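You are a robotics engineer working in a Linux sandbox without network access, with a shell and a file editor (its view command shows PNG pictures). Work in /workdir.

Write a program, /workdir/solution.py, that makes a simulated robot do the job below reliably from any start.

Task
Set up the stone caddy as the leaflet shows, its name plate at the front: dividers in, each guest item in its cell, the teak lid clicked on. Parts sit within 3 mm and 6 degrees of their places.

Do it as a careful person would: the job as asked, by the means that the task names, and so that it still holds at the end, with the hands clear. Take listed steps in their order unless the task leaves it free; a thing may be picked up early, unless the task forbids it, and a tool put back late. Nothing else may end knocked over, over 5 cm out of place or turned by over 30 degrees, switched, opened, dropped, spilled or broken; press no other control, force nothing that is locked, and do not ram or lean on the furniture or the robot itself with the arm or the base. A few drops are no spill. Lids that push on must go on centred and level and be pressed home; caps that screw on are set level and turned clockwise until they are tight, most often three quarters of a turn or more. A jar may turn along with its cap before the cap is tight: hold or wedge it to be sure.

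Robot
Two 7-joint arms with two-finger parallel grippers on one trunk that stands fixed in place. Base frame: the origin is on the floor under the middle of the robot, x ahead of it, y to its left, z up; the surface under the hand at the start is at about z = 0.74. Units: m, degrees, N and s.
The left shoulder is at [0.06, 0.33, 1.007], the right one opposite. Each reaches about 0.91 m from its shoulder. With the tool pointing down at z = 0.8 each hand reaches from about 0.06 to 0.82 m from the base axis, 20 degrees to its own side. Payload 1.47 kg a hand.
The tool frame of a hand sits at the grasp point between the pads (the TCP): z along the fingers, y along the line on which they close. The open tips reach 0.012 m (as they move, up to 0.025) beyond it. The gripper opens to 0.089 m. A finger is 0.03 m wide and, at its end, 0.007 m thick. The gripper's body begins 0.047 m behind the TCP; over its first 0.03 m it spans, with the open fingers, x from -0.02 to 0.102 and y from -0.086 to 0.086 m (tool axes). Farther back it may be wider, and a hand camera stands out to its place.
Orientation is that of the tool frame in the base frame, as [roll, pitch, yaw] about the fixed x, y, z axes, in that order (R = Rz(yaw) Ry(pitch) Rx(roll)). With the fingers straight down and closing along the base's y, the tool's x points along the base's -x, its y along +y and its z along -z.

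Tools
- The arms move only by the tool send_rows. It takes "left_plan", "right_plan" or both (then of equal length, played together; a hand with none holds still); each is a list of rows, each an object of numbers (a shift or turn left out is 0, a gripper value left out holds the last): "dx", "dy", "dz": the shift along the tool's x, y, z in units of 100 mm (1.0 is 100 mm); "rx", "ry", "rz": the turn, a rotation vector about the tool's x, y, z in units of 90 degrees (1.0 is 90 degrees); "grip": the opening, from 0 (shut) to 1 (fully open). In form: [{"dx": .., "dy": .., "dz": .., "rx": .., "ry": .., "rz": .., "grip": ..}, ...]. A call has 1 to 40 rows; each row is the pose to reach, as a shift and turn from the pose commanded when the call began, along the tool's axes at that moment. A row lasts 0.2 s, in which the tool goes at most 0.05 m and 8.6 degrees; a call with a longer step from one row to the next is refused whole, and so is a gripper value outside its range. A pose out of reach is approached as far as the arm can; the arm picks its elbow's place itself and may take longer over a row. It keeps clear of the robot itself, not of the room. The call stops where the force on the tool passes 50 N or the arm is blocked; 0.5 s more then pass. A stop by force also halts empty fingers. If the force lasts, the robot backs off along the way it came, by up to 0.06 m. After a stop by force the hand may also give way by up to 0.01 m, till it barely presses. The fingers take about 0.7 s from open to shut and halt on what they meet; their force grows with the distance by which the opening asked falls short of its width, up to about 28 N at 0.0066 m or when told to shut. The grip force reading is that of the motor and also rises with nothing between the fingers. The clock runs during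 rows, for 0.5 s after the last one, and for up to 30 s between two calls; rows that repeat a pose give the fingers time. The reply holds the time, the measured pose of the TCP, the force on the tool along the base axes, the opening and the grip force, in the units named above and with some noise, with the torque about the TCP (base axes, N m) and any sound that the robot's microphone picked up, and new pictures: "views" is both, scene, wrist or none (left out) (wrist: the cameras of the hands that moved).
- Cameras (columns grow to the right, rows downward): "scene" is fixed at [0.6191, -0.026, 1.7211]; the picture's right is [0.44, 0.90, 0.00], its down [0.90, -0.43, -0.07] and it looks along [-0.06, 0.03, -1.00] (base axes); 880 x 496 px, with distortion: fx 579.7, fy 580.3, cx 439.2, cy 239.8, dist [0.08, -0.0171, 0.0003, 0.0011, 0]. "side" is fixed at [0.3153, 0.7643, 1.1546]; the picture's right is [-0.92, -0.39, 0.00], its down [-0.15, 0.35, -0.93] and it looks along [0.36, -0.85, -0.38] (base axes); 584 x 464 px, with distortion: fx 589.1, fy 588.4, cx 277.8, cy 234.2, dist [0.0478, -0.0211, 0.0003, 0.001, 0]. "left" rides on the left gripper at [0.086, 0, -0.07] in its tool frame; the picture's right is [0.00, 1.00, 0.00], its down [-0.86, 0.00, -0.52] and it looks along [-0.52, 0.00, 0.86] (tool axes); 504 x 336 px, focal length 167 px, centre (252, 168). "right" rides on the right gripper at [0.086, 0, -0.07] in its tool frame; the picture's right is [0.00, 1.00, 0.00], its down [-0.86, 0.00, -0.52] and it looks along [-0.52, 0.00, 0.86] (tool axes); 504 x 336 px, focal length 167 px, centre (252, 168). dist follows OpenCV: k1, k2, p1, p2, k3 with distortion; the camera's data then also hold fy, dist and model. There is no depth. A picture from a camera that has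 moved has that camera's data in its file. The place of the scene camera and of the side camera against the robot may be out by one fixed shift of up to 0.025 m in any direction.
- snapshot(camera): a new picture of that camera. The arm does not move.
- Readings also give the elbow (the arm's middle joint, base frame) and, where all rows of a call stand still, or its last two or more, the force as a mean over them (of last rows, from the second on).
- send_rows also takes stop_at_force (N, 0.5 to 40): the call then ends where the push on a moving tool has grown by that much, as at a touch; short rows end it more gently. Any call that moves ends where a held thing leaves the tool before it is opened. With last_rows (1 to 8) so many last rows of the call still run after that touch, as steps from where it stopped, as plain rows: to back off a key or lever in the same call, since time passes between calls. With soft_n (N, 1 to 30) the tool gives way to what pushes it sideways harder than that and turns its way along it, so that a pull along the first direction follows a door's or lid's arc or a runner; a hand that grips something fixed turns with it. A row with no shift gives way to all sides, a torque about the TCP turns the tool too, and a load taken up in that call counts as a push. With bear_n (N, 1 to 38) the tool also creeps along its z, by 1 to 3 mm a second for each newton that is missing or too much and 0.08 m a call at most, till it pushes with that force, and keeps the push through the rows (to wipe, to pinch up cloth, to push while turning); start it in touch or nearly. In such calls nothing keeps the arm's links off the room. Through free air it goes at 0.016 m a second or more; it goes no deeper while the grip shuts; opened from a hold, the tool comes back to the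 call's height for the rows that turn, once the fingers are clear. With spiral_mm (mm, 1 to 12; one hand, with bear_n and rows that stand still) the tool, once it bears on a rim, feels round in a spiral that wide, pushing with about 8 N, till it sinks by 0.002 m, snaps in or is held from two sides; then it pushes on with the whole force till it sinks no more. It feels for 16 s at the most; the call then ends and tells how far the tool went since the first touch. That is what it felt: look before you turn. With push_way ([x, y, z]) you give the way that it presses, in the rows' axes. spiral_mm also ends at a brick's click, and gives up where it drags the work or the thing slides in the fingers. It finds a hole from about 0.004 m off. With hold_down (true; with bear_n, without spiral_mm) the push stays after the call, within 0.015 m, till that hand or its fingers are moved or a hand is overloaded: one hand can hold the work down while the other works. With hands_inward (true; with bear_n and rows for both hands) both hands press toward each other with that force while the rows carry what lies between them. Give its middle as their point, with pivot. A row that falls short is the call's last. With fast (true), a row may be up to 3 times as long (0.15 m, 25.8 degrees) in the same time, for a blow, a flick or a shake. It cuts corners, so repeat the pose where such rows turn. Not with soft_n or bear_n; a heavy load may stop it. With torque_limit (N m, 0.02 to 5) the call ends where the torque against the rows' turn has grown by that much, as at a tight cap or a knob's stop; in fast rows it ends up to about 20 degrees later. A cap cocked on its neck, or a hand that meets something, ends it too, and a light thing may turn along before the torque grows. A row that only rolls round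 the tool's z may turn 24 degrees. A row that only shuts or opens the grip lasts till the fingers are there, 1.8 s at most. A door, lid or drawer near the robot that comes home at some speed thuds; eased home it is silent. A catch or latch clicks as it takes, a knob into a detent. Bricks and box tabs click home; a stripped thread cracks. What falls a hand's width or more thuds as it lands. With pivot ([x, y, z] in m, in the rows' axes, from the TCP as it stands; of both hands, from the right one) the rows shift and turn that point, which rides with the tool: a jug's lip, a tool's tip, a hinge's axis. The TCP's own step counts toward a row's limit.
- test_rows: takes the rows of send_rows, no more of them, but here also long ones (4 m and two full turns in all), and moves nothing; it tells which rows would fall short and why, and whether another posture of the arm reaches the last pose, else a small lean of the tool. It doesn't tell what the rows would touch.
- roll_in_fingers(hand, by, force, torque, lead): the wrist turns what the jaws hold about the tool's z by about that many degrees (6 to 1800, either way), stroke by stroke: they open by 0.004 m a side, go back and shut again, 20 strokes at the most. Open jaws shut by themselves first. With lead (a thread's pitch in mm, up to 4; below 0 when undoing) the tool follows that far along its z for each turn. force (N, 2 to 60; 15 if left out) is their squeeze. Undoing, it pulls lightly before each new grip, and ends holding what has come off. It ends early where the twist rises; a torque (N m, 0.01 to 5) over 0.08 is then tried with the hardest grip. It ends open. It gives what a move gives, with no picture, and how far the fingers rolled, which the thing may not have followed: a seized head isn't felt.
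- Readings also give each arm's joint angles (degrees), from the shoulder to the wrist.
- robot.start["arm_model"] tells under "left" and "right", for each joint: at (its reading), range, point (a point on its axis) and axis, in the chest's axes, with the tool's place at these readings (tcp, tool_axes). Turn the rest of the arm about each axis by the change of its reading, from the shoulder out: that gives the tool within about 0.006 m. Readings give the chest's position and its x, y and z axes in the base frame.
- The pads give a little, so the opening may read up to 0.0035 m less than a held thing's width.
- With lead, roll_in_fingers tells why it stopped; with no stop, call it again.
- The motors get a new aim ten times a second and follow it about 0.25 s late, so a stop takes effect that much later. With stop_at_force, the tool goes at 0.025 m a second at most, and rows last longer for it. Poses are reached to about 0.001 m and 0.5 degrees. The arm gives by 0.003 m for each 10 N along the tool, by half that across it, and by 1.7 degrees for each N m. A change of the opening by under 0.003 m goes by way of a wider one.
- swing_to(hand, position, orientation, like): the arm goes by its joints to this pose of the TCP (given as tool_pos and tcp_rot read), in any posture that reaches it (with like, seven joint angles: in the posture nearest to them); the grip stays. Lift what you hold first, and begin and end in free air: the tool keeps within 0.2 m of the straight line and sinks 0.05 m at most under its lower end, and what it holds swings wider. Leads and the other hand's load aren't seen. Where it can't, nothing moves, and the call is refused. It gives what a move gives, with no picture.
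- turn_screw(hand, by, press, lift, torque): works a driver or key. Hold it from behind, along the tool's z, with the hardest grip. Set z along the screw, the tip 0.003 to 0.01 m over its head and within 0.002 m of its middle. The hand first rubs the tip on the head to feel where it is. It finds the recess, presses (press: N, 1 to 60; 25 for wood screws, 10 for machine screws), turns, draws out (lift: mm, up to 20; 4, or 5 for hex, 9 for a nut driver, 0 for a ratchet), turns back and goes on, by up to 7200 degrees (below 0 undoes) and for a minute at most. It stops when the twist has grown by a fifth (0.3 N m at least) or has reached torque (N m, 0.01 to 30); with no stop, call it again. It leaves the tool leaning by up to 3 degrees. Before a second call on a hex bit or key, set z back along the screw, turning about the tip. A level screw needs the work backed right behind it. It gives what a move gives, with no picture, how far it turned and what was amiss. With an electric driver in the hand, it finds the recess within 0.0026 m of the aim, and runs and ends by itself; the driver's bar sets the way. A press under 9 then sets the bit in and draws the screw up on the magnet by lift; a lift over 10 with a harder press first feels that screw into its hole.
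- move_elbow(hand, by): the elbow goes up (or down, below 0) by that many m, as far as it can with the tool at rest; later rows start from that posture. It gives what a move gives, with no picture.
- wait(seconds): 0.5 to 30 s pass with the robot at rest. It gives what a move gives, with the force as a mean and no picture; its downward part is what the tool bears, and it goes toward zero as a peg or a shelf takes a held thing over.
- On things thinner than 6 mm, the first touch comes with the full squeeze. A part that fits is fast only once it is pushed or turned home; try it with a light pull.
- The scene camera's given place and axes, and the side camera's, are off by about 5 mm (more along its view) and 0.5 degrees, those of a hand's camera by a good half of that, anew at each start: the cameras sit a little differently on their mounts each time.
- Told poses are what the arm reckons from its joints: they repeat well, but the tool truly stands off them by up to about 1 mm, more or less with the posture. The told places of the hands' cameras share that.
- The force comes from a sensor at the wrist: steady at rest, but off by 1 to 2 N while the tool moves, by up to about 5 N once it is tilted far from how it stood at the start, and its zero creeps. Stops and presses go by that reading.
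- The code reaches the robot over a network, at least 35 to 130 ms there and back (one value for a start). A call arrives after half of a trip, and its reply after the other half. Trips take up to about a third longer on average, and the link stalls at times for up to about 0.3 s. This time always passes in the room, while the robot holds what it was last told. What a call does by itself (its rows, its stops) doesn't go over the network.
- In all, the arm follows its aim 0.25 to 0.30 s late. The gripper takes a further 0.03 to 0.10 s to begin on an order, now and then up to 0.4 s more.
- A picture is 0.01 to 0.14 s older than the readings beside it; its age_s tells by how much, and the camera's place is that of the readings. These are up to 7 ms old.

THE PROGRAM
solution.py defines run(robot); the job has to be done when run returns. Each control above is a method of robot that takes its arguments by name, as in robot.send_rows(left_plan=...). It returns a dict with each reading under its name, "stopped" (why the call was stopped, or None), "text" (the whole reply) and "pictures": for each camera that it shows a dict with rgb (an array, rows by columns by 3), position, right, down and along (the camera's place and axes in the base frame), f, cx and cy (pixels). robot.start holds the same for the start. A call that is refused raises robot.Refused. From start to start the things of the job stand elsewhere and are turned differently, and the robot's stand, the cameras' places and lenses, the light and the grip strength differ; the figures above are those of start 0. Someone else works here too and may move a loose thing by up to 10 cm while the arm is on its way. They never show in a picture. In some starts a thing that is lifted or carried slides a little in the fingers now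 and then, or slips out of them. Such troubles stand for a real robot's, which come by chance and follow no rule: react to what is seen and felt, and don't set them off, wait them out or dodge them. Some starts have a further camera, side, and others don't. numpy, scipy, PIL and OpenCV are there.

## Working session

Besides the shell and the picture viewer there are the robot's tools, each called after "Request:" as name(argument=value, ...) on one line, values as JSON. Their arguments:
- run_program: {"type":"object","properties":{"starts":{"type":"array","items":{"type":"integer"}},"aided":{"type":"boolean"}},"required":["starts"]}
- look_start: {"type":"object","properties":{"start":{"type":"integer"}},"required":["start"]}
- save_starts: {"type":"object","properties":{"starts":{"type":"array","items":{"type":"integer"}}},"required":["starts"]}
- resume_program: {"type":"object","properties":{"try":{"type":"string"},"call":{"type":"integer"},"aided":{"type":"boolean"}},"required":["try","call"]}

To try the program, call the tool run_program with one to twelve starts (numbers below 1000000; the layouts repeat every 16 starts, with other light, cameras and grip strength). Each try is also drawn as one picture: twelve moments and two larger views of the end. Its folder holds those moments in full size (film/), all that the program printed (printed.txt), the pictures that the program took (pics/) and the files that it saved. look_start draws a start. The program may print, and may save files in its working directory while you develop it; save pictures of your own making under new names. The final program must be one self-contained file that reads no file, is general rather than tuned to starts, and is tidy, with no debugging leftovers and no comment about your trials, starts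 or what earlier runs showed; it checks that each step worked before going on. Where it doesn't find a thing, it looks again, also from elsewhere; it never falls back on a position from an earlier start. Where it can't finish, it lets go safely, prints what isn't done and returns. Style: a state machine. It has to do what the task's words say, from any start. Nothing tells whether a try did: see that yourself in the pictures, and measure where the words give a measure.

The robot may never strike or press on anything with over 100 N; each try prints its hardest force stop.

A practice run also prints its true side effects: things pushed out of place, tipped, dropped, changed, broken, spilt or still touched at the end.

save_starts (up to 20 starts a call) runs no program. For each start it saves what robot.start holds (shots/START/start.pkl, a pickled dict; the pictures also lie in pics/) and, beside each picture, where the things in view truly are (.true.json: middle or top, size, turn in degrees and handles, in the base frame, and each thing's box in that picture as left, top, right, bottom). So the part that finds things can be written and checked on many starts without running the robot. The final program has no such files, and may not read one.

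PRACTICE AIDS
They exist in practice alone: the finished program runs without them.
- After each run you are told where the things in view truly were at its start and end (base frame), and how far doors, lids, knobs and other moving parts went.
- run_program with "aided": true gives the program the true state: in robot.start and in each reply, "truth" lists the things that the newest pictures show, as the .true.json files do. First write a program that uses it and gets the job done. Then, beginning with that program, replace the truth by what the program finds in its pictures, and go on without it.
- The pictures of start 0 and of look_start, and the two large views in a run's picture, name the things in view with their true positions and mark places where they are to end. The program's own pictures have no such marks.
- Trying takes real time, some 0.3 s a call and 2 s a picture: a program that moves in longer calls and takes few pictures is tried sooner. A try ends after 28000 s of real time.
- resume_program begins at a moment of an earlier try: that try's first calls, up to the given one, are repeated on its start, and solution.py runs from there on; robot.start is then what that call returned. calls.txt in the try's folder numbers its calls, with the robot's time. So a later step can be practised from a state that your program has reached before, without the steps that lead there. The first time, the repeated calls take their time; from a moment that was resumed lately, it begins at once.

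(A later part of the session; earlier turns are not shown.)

View /workdir/runs/047_start310/film.png

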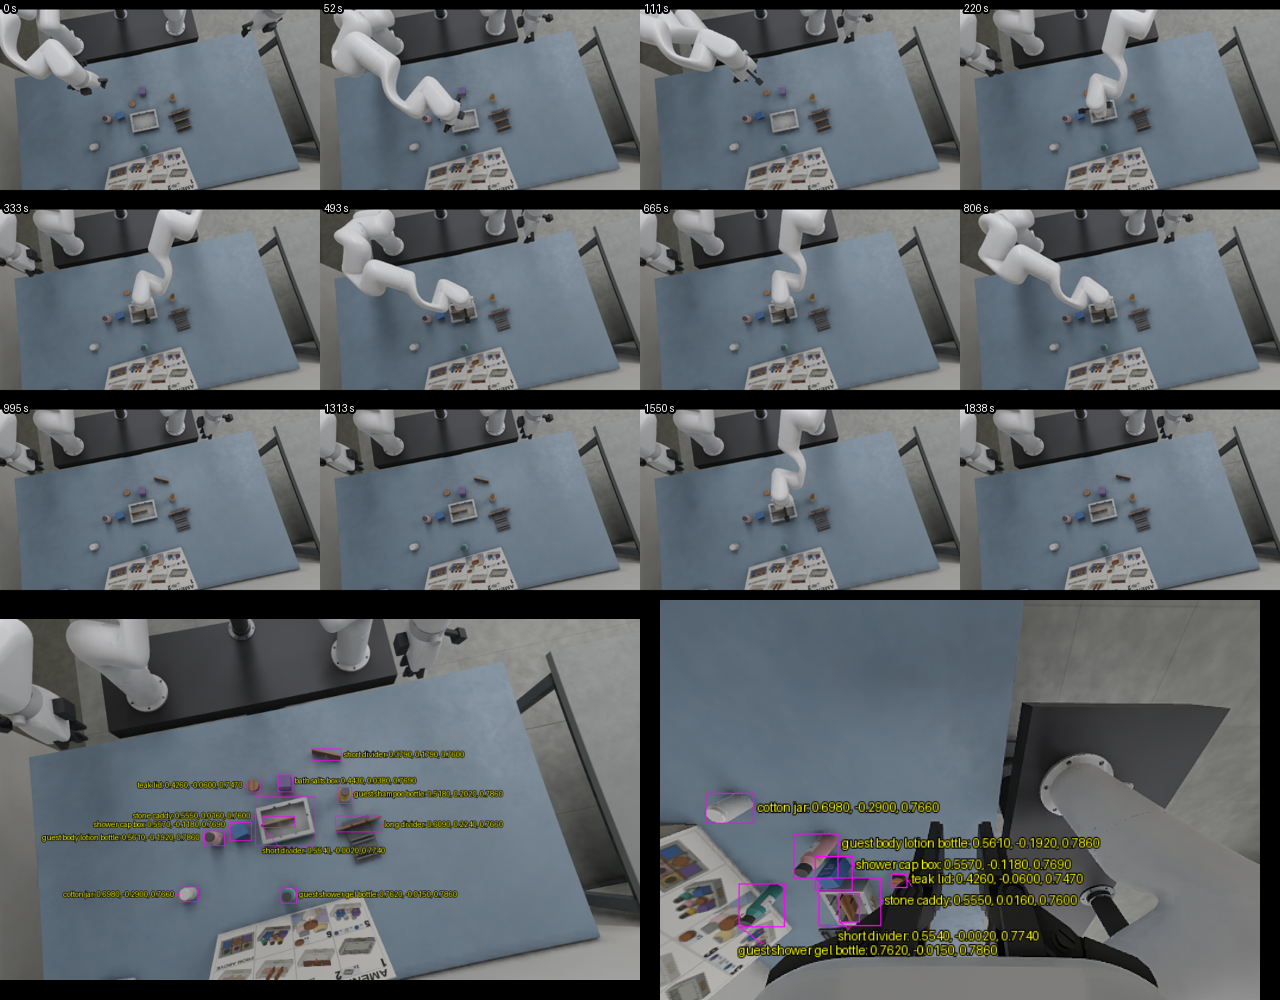

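View /workdir/runs/047_start311/film.png

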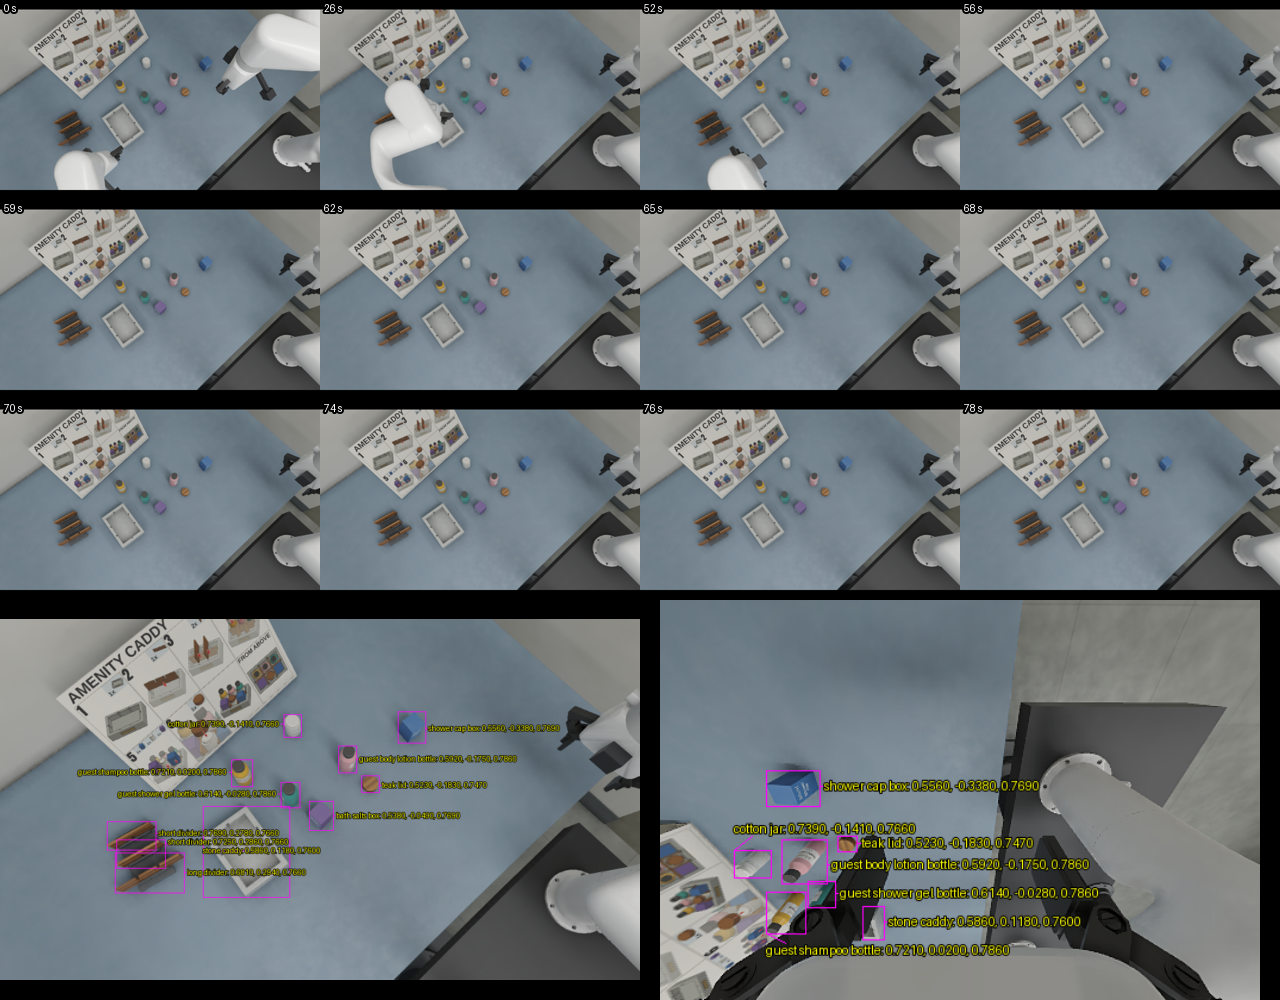

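```bash
cd /workdir && wc -l src/* && cat src/i_job.py
```

```text
    23 src/a_head.py
   208 src/b_geometry.py
    71 src/b_gripper.py
   243 src/c_parts.py
   232 src/d_vision.py
   192 src/e_search.py
   351 src/f_world.py
   144 src/g_arms.py
   306 src/h_planning.py
   479 src/i_job.py
  2249 total


# ---------------------------------------------------------------------------------------------
# The job
# ---------------------------------------------------------------------------------------------

class Job:
    """The state machine. Each state is a method that returns the next state, or raises a
    Setback, which leads to the state recover."""

    MOST_ATTEMPTS = 30      # picks and setbacks, for any one part

    def __init__(self, robot):
        self.robot, self.world = robot, World()
        self.hands = [Hand(robot, 'left', 1), Hand(robot, 'right', -1)]
        self.scene = None                   # the newest view of the fixed camera
        self.hand, self.part, self.grasp = self.hands[0], None, None
        self.errand = None                  # the state for which the held part was taken
        self.way = []                       # the poses through which the caddy is to slide
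        self.caddy_set = None               # where the caddy was found fit to be filled
        self.attempts = collections.Counter()
        self.fumbles = 0                    # setbacks since the held part was taken

    def run(self):
        state = self.survey
        while state:
            try:
                state = state()
            except (Setback, self.robot.Refused) as setback:
                print('Setback:', setback)
                self.attempts[self.part] += 1
                state = self.recover
            if state and self.attempts[self.part] > self.MOST_ATTEMPTS:
                state = self.give_up

    # The states that see and decide

    def survey(self):
        """With the arms out of the way, sees where everything is."""
        for hand in self.hands:
            self.withdraw(hand)
        self.scene = self.snapshot('scene')
        self.world.survey(self.scene)
        if self.world.caddy.pose is None:
            return self.search
        return self.choose if self.world.front_known else self.read_plate

    def search(self):
        """Looks from elsewhere for what the fixed camera doesn't show. A part that isn't on the
        table may lie on the caddy."""
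        world = self.world
        thing = world.caddy if world.caddy.pose is None else self.part
        for view in self.other_views():
            if world.find(view, thing):
                return self.choose if world.front_known else self.read_plate
        if thing is self.part and thing.fell_near is None:
            thing.lose(world.caddy.middle)
        raise Setback('the %s is not to be seen' % thing.name)

    def read_plate(self):
        """Looks at the caddy's long sides from close by, to learn which has the name plate.
        If it shows on neither, the caddy is turned, so that its far side can be seen better."""
        world, caddy = self.world, self.world.caddy
        hand = self.nearest(caddy.middle)
        near_side = caddy.pose[:3, 1] * -np.sign(caddy.pose[0, 1])
        view = self.view_from(hand, caddy.middle + (0, 0, 0.13), bearing(near_side) + 45)
        world.measure_caddy([view], not world.fixes[hand.name].any())
        world.align_scene(self.scene)
        front = -near_side
        for side, askew in ((near_side, 0), (-near_side, 0), (near_side, 40), (near_side, -40)):
            place = caddy.middle + apply(turn('z', askew), side * 0.07) + (0, 0, 0.11)
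            if world.plate_shows(self.view_from(hand, place, bearing(side) + askew), side):
                front, world.front_known = side, True
                break
        caddy.pose = caddy.pose @ turn('z', 180 * (caddy.pose[:3, 1] @ front > 0))
        return self.survey if world.front_known else self.choose

    def choose(self):
        """Decides what is to be done next, and by which hand."""
        state = self.next_step()
        needs_camera = state in (self.examine, self.pick_to_shift, self.pick_to_insert)
        return self.calibrate if needs_camera and not self.hand.calibrated else state

    def calibrate(self):
        """Views the caddy from all round, to learn how the hand's camera sits on its mount."""
        world, hand, caddy = self.world, self.hand, self.world.caddy
        yaws = sorted((yaw_of(caddy.pose) + 45 + 90 * i for i in range(4)),
                      key=lambda yaw: hand.roll(pointing_down(*caddy.middle, yaw)))
        views = [self.view_from(hand, caddy.middle + (0, 0, 0.085), yaw) for yaw in yaws]
        world.measure_caddy(views, True)
        if not any(hand.calibrated for hand in self.hands):
            world.align_scene(self.scene)
        hand.calibrated = True
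        return self.choose

    def examine(self):
        """Looks from three sides at a part that has fallen, to learn how it lies; and squarely at
        its faces, as long as it is in doubt which way up it is."""
        world, hand, part = self.world, self.hand, self.part
        spot = world.likely_spot(self.scene, part)
        ahead = bearing(spot - hand.shoulder) + 20 * (self.attempts[part] % 3 - 1)
        views = [self.view_from(hand, spot + (0, 0, 0.09), ahead + yaw) for yaw in (-110, 0, 110)]
        part.pose = None
        if part is world.loose()[0] and not self.way and world.sits(views, part):
            return self.press if part is world.lid else self.tick_off
        if not world.locate(views, part, spot):
            self.attempts[part] += 1
            part.looked.append(spot)
            return self.search
        for side in [part.pose[:3, :3] @ way for _, way, _ in part.marks]:
            if part.in_doubt and abs(side[2]) < 0.7:
                place = part.middle + side * 0.06 + (0, 0, 0.06)
                views.append(self.view_from(hand, place, bearing(side)))
                world.judge_way_up(views, part)
        return self.choose

    # The states that handle things

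    def slide(self):
        """Takes the caddy by a wall, and slides it over the table."""
        world, caddy, way, start = self.world, self.world.caddy, self.way, self.way[0]
        self.attempts[None] += 1
        while len(way) > 1:
            hand, grip, count = plan_wall_grip(world, self.hands, way)
            self.travel(hand, hand.drawn_in(shift(z=0.07) @ caddy.pose @ grip), 0.036)
            world.measure_caddy([hand.look(world.fixes)], not world.fixes[hand.name].any())
            if length((caddy.pose - way[0])[:3, 3]) > 0.012:
                raise Setback('the caddy is not where it was')
            hand.follow([shift(z=0.03) @ caddy.pose @ grip], 0.02)
            if hand.feel(caddy.pose @ grip, 6, 0.005):
                raise Setback('the fingers met something beside the wall of the caddy')
            hand.grip(0)
            try:
                if abs(hand.gap - WALL) < 0.004:
                    hand.follow([pose @ grip for pose in way[1:count]], 0.015, rest=2)
                if abs(hand.gap - WALL) > 0.004:
                    raise Setback('the fingers lost the wall of the caddy')
                moved = hand.pose @ inverse(grip)
                world.move_caddy(standing(*moved[:2, 3], TABLE, yaw_of(moved)))
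            finally:
                hand.grip(0.03)
                hand.follow([hand.drawn_in(shift(z=0.05) @ hand.aim)])
            way = way[count - 1:]
        self.way, self.caddy_set = [], caddy.middle
        if length((way[0] - start)[:2, 3]) > 0.05:
            for hand in self.hands:
                hand.calibrated = False
        return self.survey

    def pick_to_shift(self):
        """Takes a part that is in the way, out of a serving hand's reach, or fallen."""
        self.attempts[self.part] += 1
        self.errand = self.put_right
        self.take(self.part.grasps)
        return self.errand

    def put_right(self):
        """A divider goes from hand to hand till one has it by a grasp that stands."""
        return self.hand_over if self.part.is_divider and not self.grasp.stands else self.set_down

    def drag(self):
        """Moves a part that the fingers can't get round away from what it lies on or against."""
        part = self.part
        self.attempts[part] += 1
        hand, tool, gap, stroke = plan_drag(self.world, self.hands, part)
        part.tried.append(tips_of(tool, gap))
        self.travel(hand, shift(z=0.03) @ tool, gap)
        bears = hand.feel(shift(z=-0.008 if gap else 0) @ tool, 4, 0.002)
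        hand.feel(shift(*stroke - (0, 0, 0.001 * bears)) @ hand.aim, 10 if bears else 5)
        log('dragged', part.name, gap * 1000, bears, stroke * 1000, (hand.pose - tool)[:3, 3] * 1000, hand.load[0])
        part.lose(part.middle + (hand.pose - tool)[:3, 3])
        hand.follow([hand.drawn_in(shift(*unit(stroke) * -0.003 + (0, 0, 0.04)) @ hand.aim)], 0.01)
        return self.survey

    def hand_over(self):
        """Passes the held divider to the other hand."""
        world, giver, part = self.world, self.hand, self.part
        taker = self.hands[self.hands.index(giver) - 1]
        meeting, grasp, taking = plan_meeting(giver, taker)
        self.travel(giver, meeting)
        tool = giver.pose @ taking
        taker.follow(plan_route(world, taker, tool @ shift(z=-0.08), 0.035), opening=0.035)
        taker.follow([tool @ shift(z=-0.03)], 0.02)
        if not taker.feel(tool, 4):
            taker.grip(grasp.shut)
        log('taker', taker.gap * 1000, taker.load[0], 'slant', grasp.slant)
        if not grasp.holds(taker.gap):
            taker.grip(0.035)
            taker.follow([tool @ shift(z=-0.08)], 0.02)
            raise Setback('the %s hand missed the %s' % (taker.name, part.name))
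        self.let_go(0.008, 0.08)
        self.now_holds(taker, grasp, inverse(grasp.pose))
        return self.put_right

    def set_down(self):
        """Puts the held part on a free spot of the table, upright if the grasp allows."""
        world, hand, part = self.world, self.hand, self.part
        servers = serving(self.hands, self.way[-1] if self.way else world.caddy.pose)
        spot = plan_spot(world, hand, part, self.grasp, servers, self.way)
        tool = spot @ inverse(hand.hold)
        self.travel(hand, shift(z=0.016) @ tool)
        hand.feel(shift(z=-0.006) @ tool, 3, 0.002)
        self.let_go(0.008)
        part.pose, part.rest = spot, 'upright' if self.grasp.stands else 'fallen'
        if part.in_doubt:
            part.fell_near = part.middle
        return self.survey

    def pick_to_insert(self):
        self.attempts[self.part] += 1
        self.errand = self.insert
        self.take([self.part.head])
        return self.errand

    def insert(self):
        """Brings the held part over its place, sights it in, and lowers it till it sits."""
        world, hand, part = self.world, self.hand, self.part
        spin = plan_insertion(world, hand, part)
        for rise in part.entry + np.arange(0.014, 0.07, 0.005):
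            above = shift(z=rise) @ world.place_of(part) @ spin @ inverse(hand.hold)
            if world.in_sight(part, above @ hand.hold, apply(above, CAMERA_MOUNT)):
                break
        self.travel(hand, hand.drawn_in(above))
        world.sight_in(hand.look(world.fixes), hand)
        seat = world.place_of(part) @ spin @ inverse(hand.hold)
        hand.settle(shift(z=part.entry + 0.008) @ seat)
        if not self.lower(seat):
            hand.follow([shift(z=part.entry + 0.014) @ seat], 0.01)
            raise Setback('the %s does not go home' % part.name)
        self.let_go(0.0013 if part is world.lid else PLAY)
        return self.check

    def check(self):
        """Looks whether the part, let go, sits at its place."""
        world, hand, part = self.world, self.hand, self.part
        hand.follow([hand.drawn_in(shift(z=0.02) @ hand.aim)])
        if not world.sits([hand.look(world.fixes)], part):
            part.lose(part.middle)
            raise Setback('the %s does not sit at its place' % part.name)
        return self.press if part is world.lid else self.tick_off

    def press(self):
        """Presses on the lid with the finger tips, harder and harder, till it has snapped, has
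        sunk home and bears a firm push. Each step makes up for the arm's giving way outward."""
        hand, lid = self.hand, self.part
        top = pointing_down(*apply(lid.pose, (0, 0, lid.top + tip_reach(0))), yaw_of(hand.aim))
        self.travel(hand, shift(z=0.012) @ top, 0)
        if hand.feel(shift(z=-0.004) @ top, 2.5, 0.0015):
            touch, inward = hand.pose, unit((hand.shoulder - top[:3, 3]) * (1, 1, 0))
            for step in range(10):
                x, y, z = (touch - hand.pose)[:3, 3] + 0.0009 * inward
                home = step >= 5 and z > 0.0008 and self.snapped()
                if home or not hand.send([shift(x, y, -0.002) @ hand.aim] * 2):
                    break
                log('press', step, (hand.pose - top)[:3, 3] * 1000, hand.load[0])
        hand.follow([shift(z=0.02) @ top], 0.01)
        if not self.snapped():
            lid.lose(lid.middle)
            raise Setback('the lid does not click')
        return self.tick_off

    def tick_off(self):
        self.part.placed = True
        return self.survey

    def recover(self):
        """Goes on after a setback: with the part if it is still held, else from a new survey.
        Every second time the part is put down instead, to be looked at and taken afresh."""
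        hand, part = self.hand, self.hand.held
        if part:
            hand.grip(self.grasp.shut)
            if self.grasp.holds(hand.gap):
                self.fumbles += 1
                if self.fumbles % 2:
                    return self.errand
                part.in_doubt = True
                return self.set_down
            hand.held = None
            part.lose(hand.pose[:3, 3])
        return self.survey

    def finish(self):
        """With the hands away, makes sure that the items all show in their cells."""
        for self.part in self.world.missing(self.scene):
            self.part.lose(self.part.middle)
            raise Setback('the %s is not in its cell' % self.part.name)
        print('The caddy is set up.')

    def give_up(self):
        """Puts down what is held, draws the hands back, and tells what is left."""
        hand, self.part = self.hand, self.hand.held
        with contextlib.suppress(Setback, self.robot.Refused):
            if hand.held:
                self.set_down()
        with contextlib.suppress(Setback, self.robot.Refused):
            if hand.held:
                hand.feel(shift(z=TABLE - hand.aim[2, 3]) @ hand.aim, 3)
                self.let_go(0.008)
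            for hand in self.hands:
                self.withdraw(hand)
        left = [part.name for part in self.world.loose()]
        print('Not done:', ', '.join(left or ['the name plate is not at the front']))

    # Decisions, moves and looks that the states are made of

    def next_step(self):
        """Fallen parts are looked at first; then the caddy is set, and the next part goes in."""
        world, caddy = self.world, self.world.caddy
        for self.part in world.loose():
            if self.part.fell_near is not None:
                self.hand = self.nearest(self.part.fell_near)
                return self.examine
        self.part = None
        if (self.caddy_set is None or length(caddy.middle - self.caddy_set) > 0.02
                or abs(wrap(yaw_of(caddy.pose) - FRONT_YAW)) > 4
                or not serving(self.hands, caddy.pose)):
            self.way, blockers = plan_slide(world, self.hands)
            if blockers:
                return self.step_to_shift(blockers[0])
            if self.way:
                return self.slide
            self.caddy_set = caddy.middle
        if not world.loose():
            return self.finish
        self.part = part = world.loose()[0]
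        if part.pose is None:
            return self.search
        plan = plan_pick(world, serving(self.hands, caddy.pose), part, part.pose, [part.head])
        if plan is None or part.rest == 'astray':
            return self.step_to_shift(part)
        self.hand = plan[0]
        return self.pick_to_insert

    def step_to_shift(self, part):
        """A part that no hand can take is freed of a neighbour, or else dragged out."""
        self.part = part
        plan = plan_pick(self.world, self.hands, part, part.pose, part.grasps)
        if plan is None:
            other = hemming(self.world, self.hands, part)
            plan = other and plan_pick(self.world, self.hands, other, other.pose, other.grasps)
            if plan is None:
                return self.drag
            self.part = other
        self.hand = plan[0]
        return self.pick_to_shift

    def nearest(self, place):
        return min(self.hands, key=lambda hand: length(place - hand.shoulder))

    def snapped(self):
        return any('snap' in hand.sounds for hand in self.hands)

    def travel(self, hand, goal, opening=None):
        for other in self.hands:
            if other is not hand:
                self.withdraw(other)
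        hand.follow(plan_route(self.world, hand, goal, opening), opening=opening, rest=1)

    def withdraw(self, hand):
        if not hand.parked:
            roll = hand.wound()
            if hand.pose[2, 3] < 0.95 or abs(roll) > 120:
                x, y, _ = hand.shoulder + unit((hand.pose[:3, 3] - hand.shoulder) * (1, 1, 0)) * 0.4
                goal = pointing_down(x, y, 1.0, hand.azimuth(hand.pose) + np.clip(roll, -110, 110))
                hand.follow(plan_route(self.world, hand, goal, None))
            hand.park()

    def snapshot(self, camera):
        picture = self.robot.snapshot(camera=camera)['pictures'][camera]
        return View(camera, picture, self.world.fixes)

    def view_from(self, hand, place, yaw):
        """A picture from about this place: not too near the shoulder, and as much higher as keeps
        the hand clear."""
        away = (np.array(place) - hand.shoulder)[:2]
        x, y, z = *hand.shoulder[:2] + unit(away) * max(length(away), 0.25), place[2]
        roll = np.clip(hand.roll(pointing_down(x, y, z, yaw)), 5 - MOST_ROLL, MOST_ROLL - 5)
        yaw, skin = bearing(away) + roll, gripper_points(FULL_GAP)
        while self.world.clearance(apply(hand.drawn_in(pointing_down(x, y, z, yaw)), skin)) < 0.016:
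            x, z = x - 0.004, z + 0.006
        self.travel(hand, hand.drawn_in(pointing_down(x, y, z, yaw)), FULL_GAP)
        return hand.look(self.world.fixes)

    def other_views(self):
        """Views of the table by each hand in turn, taken as they are asked for."""
        for hand, (x, y, yaw) in itertools.product(self.hands, ((0.6, 0.1, 90), (0.5, 0.25, -90))):
            yield self.view_from(hand, (x, y * hand.side, 0.98), yaw * hand.side)

    def take(self, grasps):
        """Looks at the part from one side and from close above, then takes it and lifts it."""
        world, hand, part = self.world, self.hand, self.part

        def plan():
            found = plan_pick(world, [hand], part, part.pose, grasps)
            if found is None:
                raise Setback('the %s hand cannot take the %s' % (hand.name, part.name))
            return found[1:]

        grasp, part.pose, play = plan()
        tool, top = part.pose @ grasp.pose, apply(part.pose, part.shape.corners)[:, 2].max()
        roll = hand.roll(tool)
        yaw = hand.azimuth(tool) + roll - np.copysign(60, roll)
        views = [self.view_from(hand, (*part.middle[:2], top + 0.055), yaw)]
        world.refine(views, part)
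        grasp, part.pose, play = plan()
        tool, opening = part.pose @ grasp.pose, grasp.width + 2 * play
        back = (top + 0.008 - apply(tool, (0, 0, tip_reach(grasp.width)))[2]) / -tool[2, 2]
        self.travel(hand, hand.drawn_in(tool @ shift(z=-back - 0.02)), opening)
        hand.follow([hand.drawn_in(tool @ shift(z=-back))], 0.02, rest=1)
        world.refine(views + [hand.look(world.fixes)], part)
        tool = part.pose @ grasp.pose
        hand.follow([hand.drawn_in(tool @ shift(z=-back))])
        part.tried.append(tips_of(tool, grasp.width))
        if hand.feel(tool, 5, 0.005):
            hand.follow([hand.aim @ shift(z=-back)])
            part.fell_near = part.middle
            raise Setback('the fingers met something beside the %s' % part.name)
        hand.follow([tool], rest=1)
        hold = inverse(grasp.pose)
        hold[[0, 2], 3] = (inverse(hand.pose) @ part.pose)[[0, 2], 3]
        hand.grip(grasp.shut)
        log('grip', part.name, hand.gap * 1000, hand.reply[hand.name + '_grip_force'], 'slant', grasp.slant, 'lean', lean_of(tool @ DOWN), 'play', play * 1000)
        if not grasp.holds(hand.gap):
            hand.grip(opening)
            hand.follow([hand.aim @ shift(z=-back)])
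            raise Setback('the fingers missed the %s' % part.name)
        self.now_holds(hand, grasp, hold)
        hand.follow([shift(z=0.015) @ hand.aim], 0.005)

    def now_holds(self, hand, grasp, hold):
        self.hand, self.grasp, self.fumbles = hand, grasp, 0
        hand.held, hand.hold = self.part, hold
        self.part.pose, self.part.held, self.part.tried = None, True, []
        for either in self.hands:
            either.sounds = ''

    def lower(self, seat):
        """Lowers the held part gently. Where it catches, edges away from the touch and goes on.
        Tells whether the tool came down to the seat."""
        hand, part = self.hand, self.part
        free = hand.load
        for attempt in range(8):
            hand.feel(shift(z=seat[2, 3] - 0.004 - hand.aim[2, 3]) @ hand.aim, 2.5, 0.0015)
            height = hand.pose[2, 3] - seat[2, 3]
            log('lower', part.name, 'at', untwist(inverse(seat) @ hand.pose)[:3] * 1000, np.degrees(untwist(inverse(seat) @ hand.pose)[3:]))
            if not self.grasp.holds(hand.gap):
                raise Setback('the %s has slipped out' % part.name)
            if height < 0.002:
                return True
            hand.follow([shift(z=-0.0012) @ hand.aim], rest=2)
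            force, torque = (hand.load - free) @ hand.pose[:3, :3]
            log('   push', untwist(inverse(seat) @ hand.pose)[:3] * 1000, force, torque)
            if force[2] > -0.7:
                continue
            if height < min(0.012, part.entry / 2):
                return True
            step = np.clip(0.0004 * force[:2], -0.0006, 0.0006)
            if part is self.world.lid:  # the jar's flat rim gives no hint, so try all round
                step = apply(inverse(hand.aim) @ seat @ turn('z', 154 * attempt), (0.002, 0, 0))[:2]
            elif not part.is_divider:   # a high touch is on a divider, a low one on the rim
                outward = self.world.caddy.pose[:3, :2] @ np.sign(part.home[:2, 3])
                step += (0.0007 if height > 0.036 else -0.0007) * outward @ hand.pose[:3, :2]
            elif abs(force[1]) < -0.7 * force[2]:       # the torque tells which end touches
                touch = -torque[1] / force[2] - hand.hold[0, 3]
                step[0] -= 0.0007 * np.sign(touch) * (abs(touch) > 0.025)
            hand.follow([shift(z=0.003) @ hand.aim @ shift(*step)], rest=2)
        return False

    def let_go(self, play, away=0.02):
        """Opens the fingers, and draws them back till they are so far away from the part."""
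        hand, part = self.hand, self.hand.held
        part.pose, part.held, hand.held = hand.pose @ hand.hold, False, None
        depth = tip_reach(self.grasp.width) - apply(hand.hold, part.shape.corners)[:, 2].min()
        hand.grip(self.grasp.width + 2 * play)
        hand.follow([hand.drawn_in(hand.aim @ shift(z=-depth - away))], 0.01)


def run(robot):
    Job(robot).run()
```

```bash
cd /workdir && cat src/h_planning.py src/g_arms.py
```

```text
# ---------------------------------------------------------------------------------------------
# Planning
# ---------------------------------------------------------------------------------------------

FRONT_YAW = -90.0       # the caddy's yaw with its name plate toward the robot
PLAY = 0.003            # how far each finger opens to let go of something
FORK = 0.014            # the gap between the finger tips for dragging something


def swept(poses, points):
    return np.array([apply(pose, points) for pose in poses])


def plan_route(world, hand, goal, opening):
    """A way up, over and down to the goal, as low as the things between allow. A long way passes
    above all loose parts, since one may have been moved into it."""
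    start, skin = hand.aim, gripper_points(max(opening or 0, hand.gap))
    if hand.held:
        skin = np.vstack([skin, apply(hand.hold, hand.held.shape.skin)])

    def clearance(poses):
        return world.clearance(swept(poses[:1] + through(poses, 0.01, 4), skin))

    turned = hand.roll(goal) - hand.wound() + wrap(hand.azimuth(goal) - hand.azimuth(start))
    tilted = untwist(inverse(start) @ turn('z', -turned) @ goal) * (0, 0, 0, 1, 1, 1)
    span = goal[:3, 3] - start[:3, 3]
    swing = np.hypot(turned, np.degrees(length(tilted)))
    count = int(max(length(span[:2]) / 0.03, swing / 7.5)) + 1
    at_ends = min(clearance([start]), clearance([goal]), 0.008) - 0.003
    lowest = max(start[2, 3], goal[2, 3])
    floor = TABLE + 0.02
    if length(span[:2]) > 0.05:
        floor = TABLE + max([0.012] + [part.top for part in world.loose() if not part.held]) + 0.008
    for inward, height in itertools.product((0, 0.06, 0.12), lowest + np.arange(0, 0.25, 0.01)):
        over = []
        for s in np.linspace(0, 1, count + 1):
            pose = turn('z', turned * s) @ start @ twist(tilted * s)
            pose[:3, 3] = start[:3, 3] + span * s
            pose[:2, 3] += unit((hand.shoulder - pose[:3, 3])[:2]) * inward * np.sin(np.pi * s)
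            pose[2, 3] = height
            over.append(pose)
        up, down = between(start, over[0], 0.02), between(over[-1], goal, 0.02)
        up, over, down = ([hand.drawn_in(pose) for pose in leg] for leg in (up, over, down))
        if (swept(over, skin)[..., 2].min() > floor and clearance(over) > 0.014
                and clearance([start] + up) > at_ends and clearance(over[-1:] + down) > at_ends):
            return up + over + over[-1:] + down
    raise Setback('there is no free way for the %s hand' % hand.name)


def plan_hold(world, hand, part, pose, grasp, play, least=0.001, taste=lambda tool: 0.0):
    """The best turn for the hand to hold the part at this pose, the fingers open by play.

    Returns its score and the part's pose, spun to suit; the score is None if nothing suits.
    """
    best = None, None
    skin = gripper_points(grasp.width + 2 * play)
    for spun in (pose @ spin for spin in part.spins()):
        tool = spun @ grasp.pose
        way = [tool, tool @ shift(z=-0.015), tool @ shift(z=-0.03), shift(z=0.015) @ tool]
        if (abs(tool[2, 1]) > 0.72 or tool[2, 2] > -0.6 or not all(map(hand.reaches, way))
                or part.has_failed(tips_of(tool, grasp.width))):
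            continue
        points = swept(way, skin)
        clearance = world.clearance(points, part)
        if clearance > least and points[..., 2].min() > TABLE + 0.001:
            score = (100 * min(clearance, 0.008) + taste(tool) - (hand.roll(tool) / 360) ** 2
                     - 5 * max(hand.stretch(tool) - 0.56, 0) - 3 * abs(tool[2, 1]))
            if best[0] is None or score > best[0]:
                best = score, spun
    return best


def plan_pick(world, hands, part, pose, grasps):
    """The best hand and grasp for taking the part at this pose, with the pose spun to suit and
    the fingers' play; None if there are none. Only where there is no other way may the fingers
    brush something."""
    for plays, least in (((0.012, 0.006), 0.001), ((0.002,), -0.002)):
        options = []
        for hand, grasp, play in itertools.product(hands, grasps, plays):
            score, spun = plan_hold(world, hand, part, pose, grasp, play, least)
            if score is not None:
                tool = spun @ grasp.pose
                score += (10 * grasp.stands + 40 * play - lean_of(tool @ DOWN) / 60
                          - 0.3 * hand.stretch(tool) - 0.01 * grasps.index(grasp))
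                options.append((score, hand, grasp, spun, play))
        if options:
            return max(options, key=lambda option: option[0])[1:]
    return None


def hemming(world, hands, part):
    """The loose item that keeps the hands from taking the part, if there is one."""
    near = [other for other in world.lying(part)
            if not other.is_divider and length(other.middle - part.middle) < 0.15]
    poses = {other: other.pose for other in near}
    try:
        for other in sorted(near, key=lambda other: length(other.middle - part.middle)):
            other.pose = None
            if plan_pick(world, hands, part, part.pose, part.grasps):
                return other
        return None
    finally:
        for other, pose in poses.items():
            other.pose = pose


def lengthwise(part):
    """The bearing along which the part, seen from above, is longest."""
    return bearing(max((part.pose[:2, :3] * (part.shape.high - part.shape.low)).T, key=length))


def from_behind(part, stroke):
    """Poses of the tool from which the shut fingers would push the part, the lowest first."""
    def distance(tool):
        return part.shape.distance(apply(inverse(part.pose) @ tool, gripper_points(0))).min()

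    top = apply(part.pose, part.shape.corners)[:, 2].max()
    for z, yaw in itertools.product(np.arange(TABLE + 0.002, top, 0.003), (90, -90, 0, 180)):
        tool = pointing_down(*part.middle[:2], z + tip_reach(0), bearing(stroke) + yaw)
        way = [shift(*-unit(stroke) * back) @ tool for back in np.arange(0, 0.12, 0.004)]
        distances = np.array([distance(pose) for pose in way])
        if distances.min() < -0.002 and distances[-1] > 0.003:
            yield way[np.flatnonzero(distances <= 0.003)[-1] + 1], 0


def from_above(part, stroke):
    """Poses of the tool with both finger tips, a little apart, resting on the part's top."""
    column = part.middle + np.arange(0, 0.07, 0.001)[:, None] * (0, 0, 1)
    top = column[part.shape.distance(apply(inverse(part.pose), column)) < 0][-1]
    for lead, lean, flip in itertools.product((0, 0.01), (0, 30, -30), (0, 180)):
        tips = pointing_down(*top + unit(stroke) * lead, lengthwise(part) + flip)
        corner = shift(0.014 * np.sign(lean))
        yield tips @ corner @ turn('y', -lean) @ inverse(corner) @ shift(z=-tip_reach(FORK)), FORK


def plan_drag(world, hands, part):
    """How to move the part into free room without taking it: the hand, its pose and its gap to
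    begin with, and the stroke."""
    def gain(stroke):
        rooms = [world.clearance(skin + stroke * s, part) for s in np.linspace(0, 1, 9)]
        squeeze = max(rooms[0] - min(rooms), 0)
        return np.mean(rooms) + rooms[-1] - 10 * squeeze - 0.2 * length(stroke)

    skin = apply(part.pose, part.shape.skin)
    strokes = [apply(turn('z', lengthwise(part) + heading), (size, 0, 0))
               for heading in range(0, 360, 30) for size in (0.04, 0.08)]
    for stroke in sorted(strokes, key=gain, reverse=True):
        for tool, gap in itertools.chain(from_behind(part, stroke), from_above(part, stroke)):
            way = [shift(z=0.03) @ tool] + between(tool, shift(*stroke) @ tool, 0.004) + [tool]
            able = [hand for hand in hands if all(map(hand.reaches, way))]
            if (able and not part.has_failed(tips_of(tool, gap))
                    and world.clearance(swept(way, gripper_points(gap)), part) > 0.001):
                return min(able, key=lambda hand: hand.stretch(tool)), tool, gap, stroke
    raise Setback('no hand can get at the %s' % part.name)


def plan_insertion(world, hand, part):
    """How to spin the held part at its place so that the fingers have most room, and the camera
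    looks from outside. Fingers may brush the cartons, which are loose in their cells."""
    def outward(tool):
        return 6 * length((apply(tool, CAMERA_MOUNT) - world.caddy.middle)[:2])

    place = world.place_of(part)
    score, spun = plan_hold(world, hand, part, place, part.head, PLAY, -0.004, outward)
    if score is None:
        raise Setback('the hand has no room at the place of the %s' % part.name)
    return inverse(place) @ spun


def serving(hands, caddy, spare=0.0):
    """The hands that reach every cell of a caddy that stands at this pose, with length to spare."""
    cells = apply(caddy, [(x, y, 0) for x in (-PITCH, PITCH) for y in (-PITCH / 2, PITCH / 2)])
    return [hand for hand in hands
            if all(hand.stretch(pointing_down(x, y, 0.96, 0)) < 0.635 - spare for x, y, _ in cells)]


def distance_to_way(way, points):
    """How near the caddy comes to each point of the table as it passes through these poses."""
    local = swept([inverse(pose) for pose in way], points)
    return np.linalg.norm(np.maximum(np.abs(local[..., :2]) - CADDY_HALF, 0), axis=-1).min(0)


def slide_ways(start, x, y):
    """Ways to bring the caddy to a spot, front first: turning as it goes, or at one place."""
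    span, turned = np.array([x, y]) - start[:2, 3], wrap(FRONT_YAW - yaw_of(start))
    moves = np.linspace(0, 1, int(length(span) / 0.015) + 2)
    turns = np.linspace(0, 1, int(abs(turned) / 6) + 2)
    stages = [[(s, s) for s in max(moves, turns, key=len)]]
    for at in (0, 0.5, 1):
        stages.append([(s, 0) for s in moves if s < at] + [(at, t) for t in turns]
                      + [(s, 1) for s in moves if s > at])
    return [[standing(*(start[:2, 3] + span * s), TABLE, yaw_of(start) + turned * t)
             for s, t in stage] for stage in stages]


def plan_slide(world, hands):
    """Where to slide the caddy so that the least has to be shifted: its way (empty if it may
    stay) and the parts that stand in that way."""
    start, loose = world.caddy.pose, world.lying()
    middles = np.array([part.middle for part in loose]).reshape(-1, 3)
    sizes = np.array([np.linalg.norm((apply(part.pose, part.shape.corners) - part.middle)[:, :2],
                                     axis=1).max() for part in loose])
    fixed = np.array([part.is_divider for part in loose], bool)
    near = {hand: np.array([hand.stretch(pointing_down(x, y, 0.81, 0)) < MOST_STRETCH
                            for x, y, _ in middles], bool) for hand in hands}
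    outline = world.caddy.shape.skin[world.caddy.shape.skin[:, 2] == 0]
    least_room = min(0.015, world.room_at(apply(start, outline)).min() - 0.003)

    ways = [[]] if abs(wrap(yaw_of(start) - FRONT_YAW)) < 3 else []
    for x, y in itertools.product(np.arange(0.48, 0.71, 0.02), np.arange(-0.12, 0.21, 0.02)):
        ways += slide_ways(start, x, y)
    best = np.inf, None, None
    for way in ways:
        end = way[-1] if way else start
        servers = serving(hands, end, 0.012 if way else 0)
        far = ~np.any([near[hand] for hand in servers], axis=0)
        if not servers or (far & fixed).any():
            continue
        blocking, cost = np.zeros(len(loose), bool), 0.8 * (len(servers) < len(hands))
        if way:
            room = world.room_at(swept(way, outline)).min(1)
            if room.min() < max(least_room, 0.001) or room[-1] < 0.025:
                continue
            blocking = ~fixed & (distance_to_way(way, middles) < sizes + 0.016)
            cost += 0.5 + 2 * length((end - start)[:2, 3]) + 2 * abs(end[0, 3] - 0.56)
        cost += (far | blocking).sum()
        if cost < best[0]:
            best = cost, way, [part for part, blocks in zip(loose, blocking) if blocks]
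    if best[1] is None:
        raise Setback('the caddy cannot be brought within reach')
    return best[1:]


def plan_wall_grip(world, hands, way):
    """The hand that can slide the caddy farthest along the way, its pose on it, and how far."""
    best, skin = (0, 0, None, None), gripper_points(0.036)
    height = FLOOR + 0.010 + tip_reach(WALL)
    walls = [(side, 0) for side in range(4)] + list(itertools.product((0, 2), (-PITCH, PITCH)))
    for hand, (side, along), flip in itertools.product(hands, walls, (0, 180)):
        place = turn('z', 90 * side) @ shift(along, CADDY_HALF[1 - side % 2] - WALL / 2, height)
        grip = place @ turn('z', flip) @ DOWN
        tools = [pose @ grip for pose in way]
        count = 0
        while (count < len(way) and hand.reaches(shift(z=0.04) @ tools[count])
               and abs(hand.roll(tools[count]) - hand.roll(tools[max(count - 1, 0)])) < 90
               and world.clearance(apply(tools[count], skin), world.caddy) > 0.002):
            count += 1
        if count > 1:
            ease = -max(map(hand.stretch, tools[:count])) - 0.05 * (side % 2) - 3 * abs(along)
            best = max(best, (count, ease, hand, grip), key=lambda option: option[:2])
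    if best[2] is None:
        raise Setback('no hand can take hold of the caddy')
    return best[2], best[3], best[0]


def plan_spot(world, hand, part, grasp, servers, way):
    """A free spot, off the caddy's way, where this hand can stand the part for a serving hand;
    or, if its grasp doesn't allow that, lay it down so that it can be stood from there."""
    lie = part.rests['upright' if grasp.stands else 'fallen'][0]
    takers = servers if grasp.stands else [hand]
    next_grasps = [part.head] if grasp.stands else [other for other in part.grasps if other.stands]
    needed = 0.03 + np.linalg.norm(apply(lie, part.shape.corners)[:, :2], axis=1).max()
    spots = GROUND[::5, ::5].reshape(-1, 2)
    spots = np.c_[spots, np.full(len(spots), TABLE + 0.007)]
    spots = spots[(spots[:, 0] > 0.36) & (np.abs(spots[:, 1]) < 0.42)]
    space = np.min([distance_to_way(way + [world.caddy.pose], spots), world.room_at(spots)]
                   + [thing.shape.distance(apply(inverse(thing.pose), spots))
                      - 0.07 * (thing.rest in ('fallen', 'astray')) for thing in world.known(part)],
                   axis=0)
    cost = np.linalg.norm(spots - hand.pose[:3, 3], axis=1) - 5 * np.minimum(space, needed + 0.025)
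    for x, y, _ in spots[space > needed][np.argsort(cost[space > needed])]:
        if all(taker.stretch(pointing_down(x, y, 0.9, 0)) > 0.6 for taker in takers):
            continue
        for askew in (0, 45, -45, 90, -90):
            pose = standing(x, y, TABLE, bearing(hand.shoulder - (x, y, 0)) + 90 + askew) @ lie
            _, spun = plan_hold(world, hand, part, pose, grasp, 0.008, 0.004)
            if spun is not None and plan_pick(world, takers, part, spun, next_grasps):
                return spun
    raise Setback('there is no free spot for the %s' % part.name)


def plan_meeting(giver, taker):
    """How a divider can pass between the two hands, each leaning in from its own side: the
    giver's pose, and the taker's grasp with its pose in the giver's tool. The more upright that
    grasp is, the better."""
    part, options = giver.held, []
    body, ahead = Shape(*finger_blocks(giver.gap), *bulk_solids()), np.array([0, 0, 1])
    for grasp, spin in itertools.product(part.grasps, part.spins()):
        taking = giver.hold @ spin @ grasp.pose
        way = [taking @ shift(z=-back) for back in (0, 0.04, 0.08)]
        if (grasp.width > part.head.width or abs(taking[2, 2]) > 0.5
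                or body.distance(swept(way, gripper_points(0.035))).min() < 0.008):
            continue
        across, down = unit(ahead - taking[:3, 2]), unit(ahead + taking[:3, 2])
        frame = shift(*apply(giver.hold, part.shape.middle))
        frame[:3, :3] = np.c_[np.cross(across, down), across, down]
        for yaw in range(-45, 46, 15):
            giving = pointing_down(0.52, 0, 0.94, yaw + 90 - 90 * giver.side) @ inverse(frame)
            if giver.reaches(giving) and taker.reaches(giving @ taking):
                strain = max(abs(giver.roll(giving)), abs(taker.roll(giving @ taking))) + abs(yaw)
                options.append((strain + 10 * grasp.slant, giving, grasp, taking))
    if not options:
        raise Setback('the hands cannot pass the %s between them' % part.name)
    return min(options, key=lambda option: option[0])[1:]


# ---------------------------------------------------------------------------------------------
# The arms
# ---------------------------------------------------------------------------------------------

MOST_STRETCH, MOST_ROLL = 0.641, 160


def pointing_down(x, y, z, yaw):
    """The tool's pose with the fingers straight down and the camera on the bearing yaw."""
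    return standing(x, y, z, yaw) @ DOWN


def between(start, end, stride, swing=8.0):
    """Poses along the straight way to end, at most stride and swing apart."""
    step = untwist(inverse(start) @ end)
    count = int(np.ceil(max(length(step[:3]) / stride, np.degrees(length(step[3:])) / swing, 0.5)))
    return [start @ twist(step * i / count) for i in range(1, count + 1)]


def through(poses, stride, swing=8.0):
    """The same, from the first of the poses through all the others."""
    return [step for a, b in zip(poses, poses[1:]) for step in between(a, b, stride, swing)]


class Hand:
    """One arm, moved by the poses of its tool."""

    def __init__(self, robot, name, side):
        self.robot, self.name, self.side = robot, name, side
        self.shoulder = np.array([0.06, 0.33 * side, 1.007])
        self.sounds = ''                    # what was heard in its moves since the last pick
        self.read(robot.start)
        self.aim = self.pose
        self.held = self.hold = None        # the part in the fingers, and its pose in the tool
        self.parked = self.calibrated = False

    def read(self, reply):
        self.reply = reply
        self.sounds += reply.get('heard', '')
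        self.pose = shift(*reply[self.name + '_tool_pos'])
        angles = reply[self.name + '_tcp_rot']
        self.pose[:3, :3] = Rotation.from_euler('xyz', angles, degrees=True).as_matrix()
        self.gap = reply[self.name + '_finger_gap']
        force = reply.get(self.name + '_mean force', reply[self.name + '_force'])
        self.load = np.array([force, reply[self.name + '_wrist_torque']], float)

    def stretch(self, pose):
        """How far the arm has to span from the shoulder to the wrist."""
        span = pose[:3, 3] - 0.247 * pose[:3, 2] - self.shoulder
        along = span @ pose[:3, 2]
        return np.hypot(along, length(span - along * pose[:3, 2]) - 0.076)

    def azimuth(self, pose):
        return bearing(pose[:3, 3] - self.shoulder)

    def roll(self, pose):
        """The turn of the last joint: 0 with the camera away from the shoulder."""
        yaw = np.degrees(np.arctan2(pose[1, 0] + pose[0, 1], pose[0, 0] - pose[1, 1]))
        return wrap(yaw - self.azimuth(pose))

    def wound(self):
        """The present roll, on the side to which the last joint is truly turned."""
        joint = self.reply[self.name + '_joint angles'][6] * self.side
        return joint + wrap(self.roll(self.aim) - joint)

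    def reaches(self, pose):
        return (self.stretch(pose) < MOST_STRETCH + 1e-4 and abs(self.roll(pose)) < MOST_ROLL
                and length((pose[:3, 3] - 0.247 * pose[:3, 2] - self.shoulder)[:2]) > 0.2)

    def drawn_in(self, pose):
        """The pose, brought toward the shoulder as far as the arm's length asks."""
        while self.stretch(pose) > MOST_STRETCH:
            pose = shift(*unit((self.shoulder - pose[:3, 3])[:2]) * 0.002) @ pose
        return pose

    def move(self, tool, **arguments):
        """Calls one of the robot's tools. An overload is a setback, whatever the move was for."""
        self.parked = False
        self.read(tool(**arguments))
        if any(word in (self.reply['stopped'] or '') for word in ('limit', 'blocked')):
            self.aim = self.pose
            raise Setback('the %s hand was %s' % (self.name, self.reply['stopped']))

    def send(self, poses, opening=None, **options):
        """Runs rows through the poses; tells whether they ran to their end."""
        for first in range(0, len(poses), 20):
            rows = []
            for pose in poses[first:first + 20]:
                step = untwist(inverse(self.aim) @ pose) * np.repeat((10, 2 / np.pi), 3)
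                rows.append(dict(zip(('dx', 'dy', 'dz', 'rx', 'ry', 'rz'), step.tolist())))
                if opening is not None:
                    rows[-1]['grip'] = float(min(opening / FULL_GAP, 1))
            self.move(self.robot.send_rows, **{self.name + '_plan': rows}, **options)
            self.aim = pose
            short = length((self.pose - pose)[:3, 3]) > 0.006 and 'of reach' in self.reply['text']
            if short or self.reply['stopped']:
                self.aim = self.pose
                return False
        return True

    def follow(self, poses, stride=0.04, opening=None, rest=0):
        """Goes through the poses in free air, and rests for so many rows at the last."""
        way = through([self.aim] + poses, stride)
        if not self.send(way + way[-1:] * rest, opening):
            why = self.reply['stopped'] or 'out of reach'
            raise Setback('the %s hand was stopped: %s' % (self.name, why))

    def feel(self, goal, force, stride=0.004):
        """Goes straight toward the goal; tells whether it touched something before."""
        start = self.aim
        if self.send(between(start, goal, stride), stop_at_force=force):
            return False
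        way = unit((goal - start)[:3, 3])
        self.aim = shift(*way * (way @ (self.pose - goal)[:3, 3])) @ goal
        return True

    def grip(self, opening):
        self.send([self.aim], opening)

    def settle(self, goal):
        """Comes down onto the goal closely. The arm doesn't follow very small steps, so each
        correction goes by way of a pose above, turned a little."""
        for _ in range(5):
            self.follow([goal @ shift(z=-0.005) @ turn('z', 3)] * 2 + [goal], rest=3)
            miss = untwist(inverse(goal) @ self.pose)
            if length(miss[:2]) < 0.0004 and np.degrees(np.abs(miss[3:])).max() < 0.25:
                break
            self.aim = goal @ twist(0.6 * miss)

    def look(self, fixes):
        self.send([self.aim] * 2, views='wrist')
        return View(self.name, self.reply['pictures'][self.name], fixes, self.pose, self.gap)

    def park(self):
        """Swings in beside the trunk, clear of the cameras' sight, with the elbow up."""
        if not self.parked:
            place = [0.27, 0.41 * self.side, 1.0]
            azimuth = bearing(place - self.shoulder)
            self.move(self.robot.swing_to, hand=self.name, position=place,
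                      orientation=[180.0, 0.0, 90.0 * self.side],
                      like=[-azimuth * self.side, 0, 0, 110, 0, 60, 90 - abs(azimuth)])
            self.aim, self.parked = self.pose, True
```

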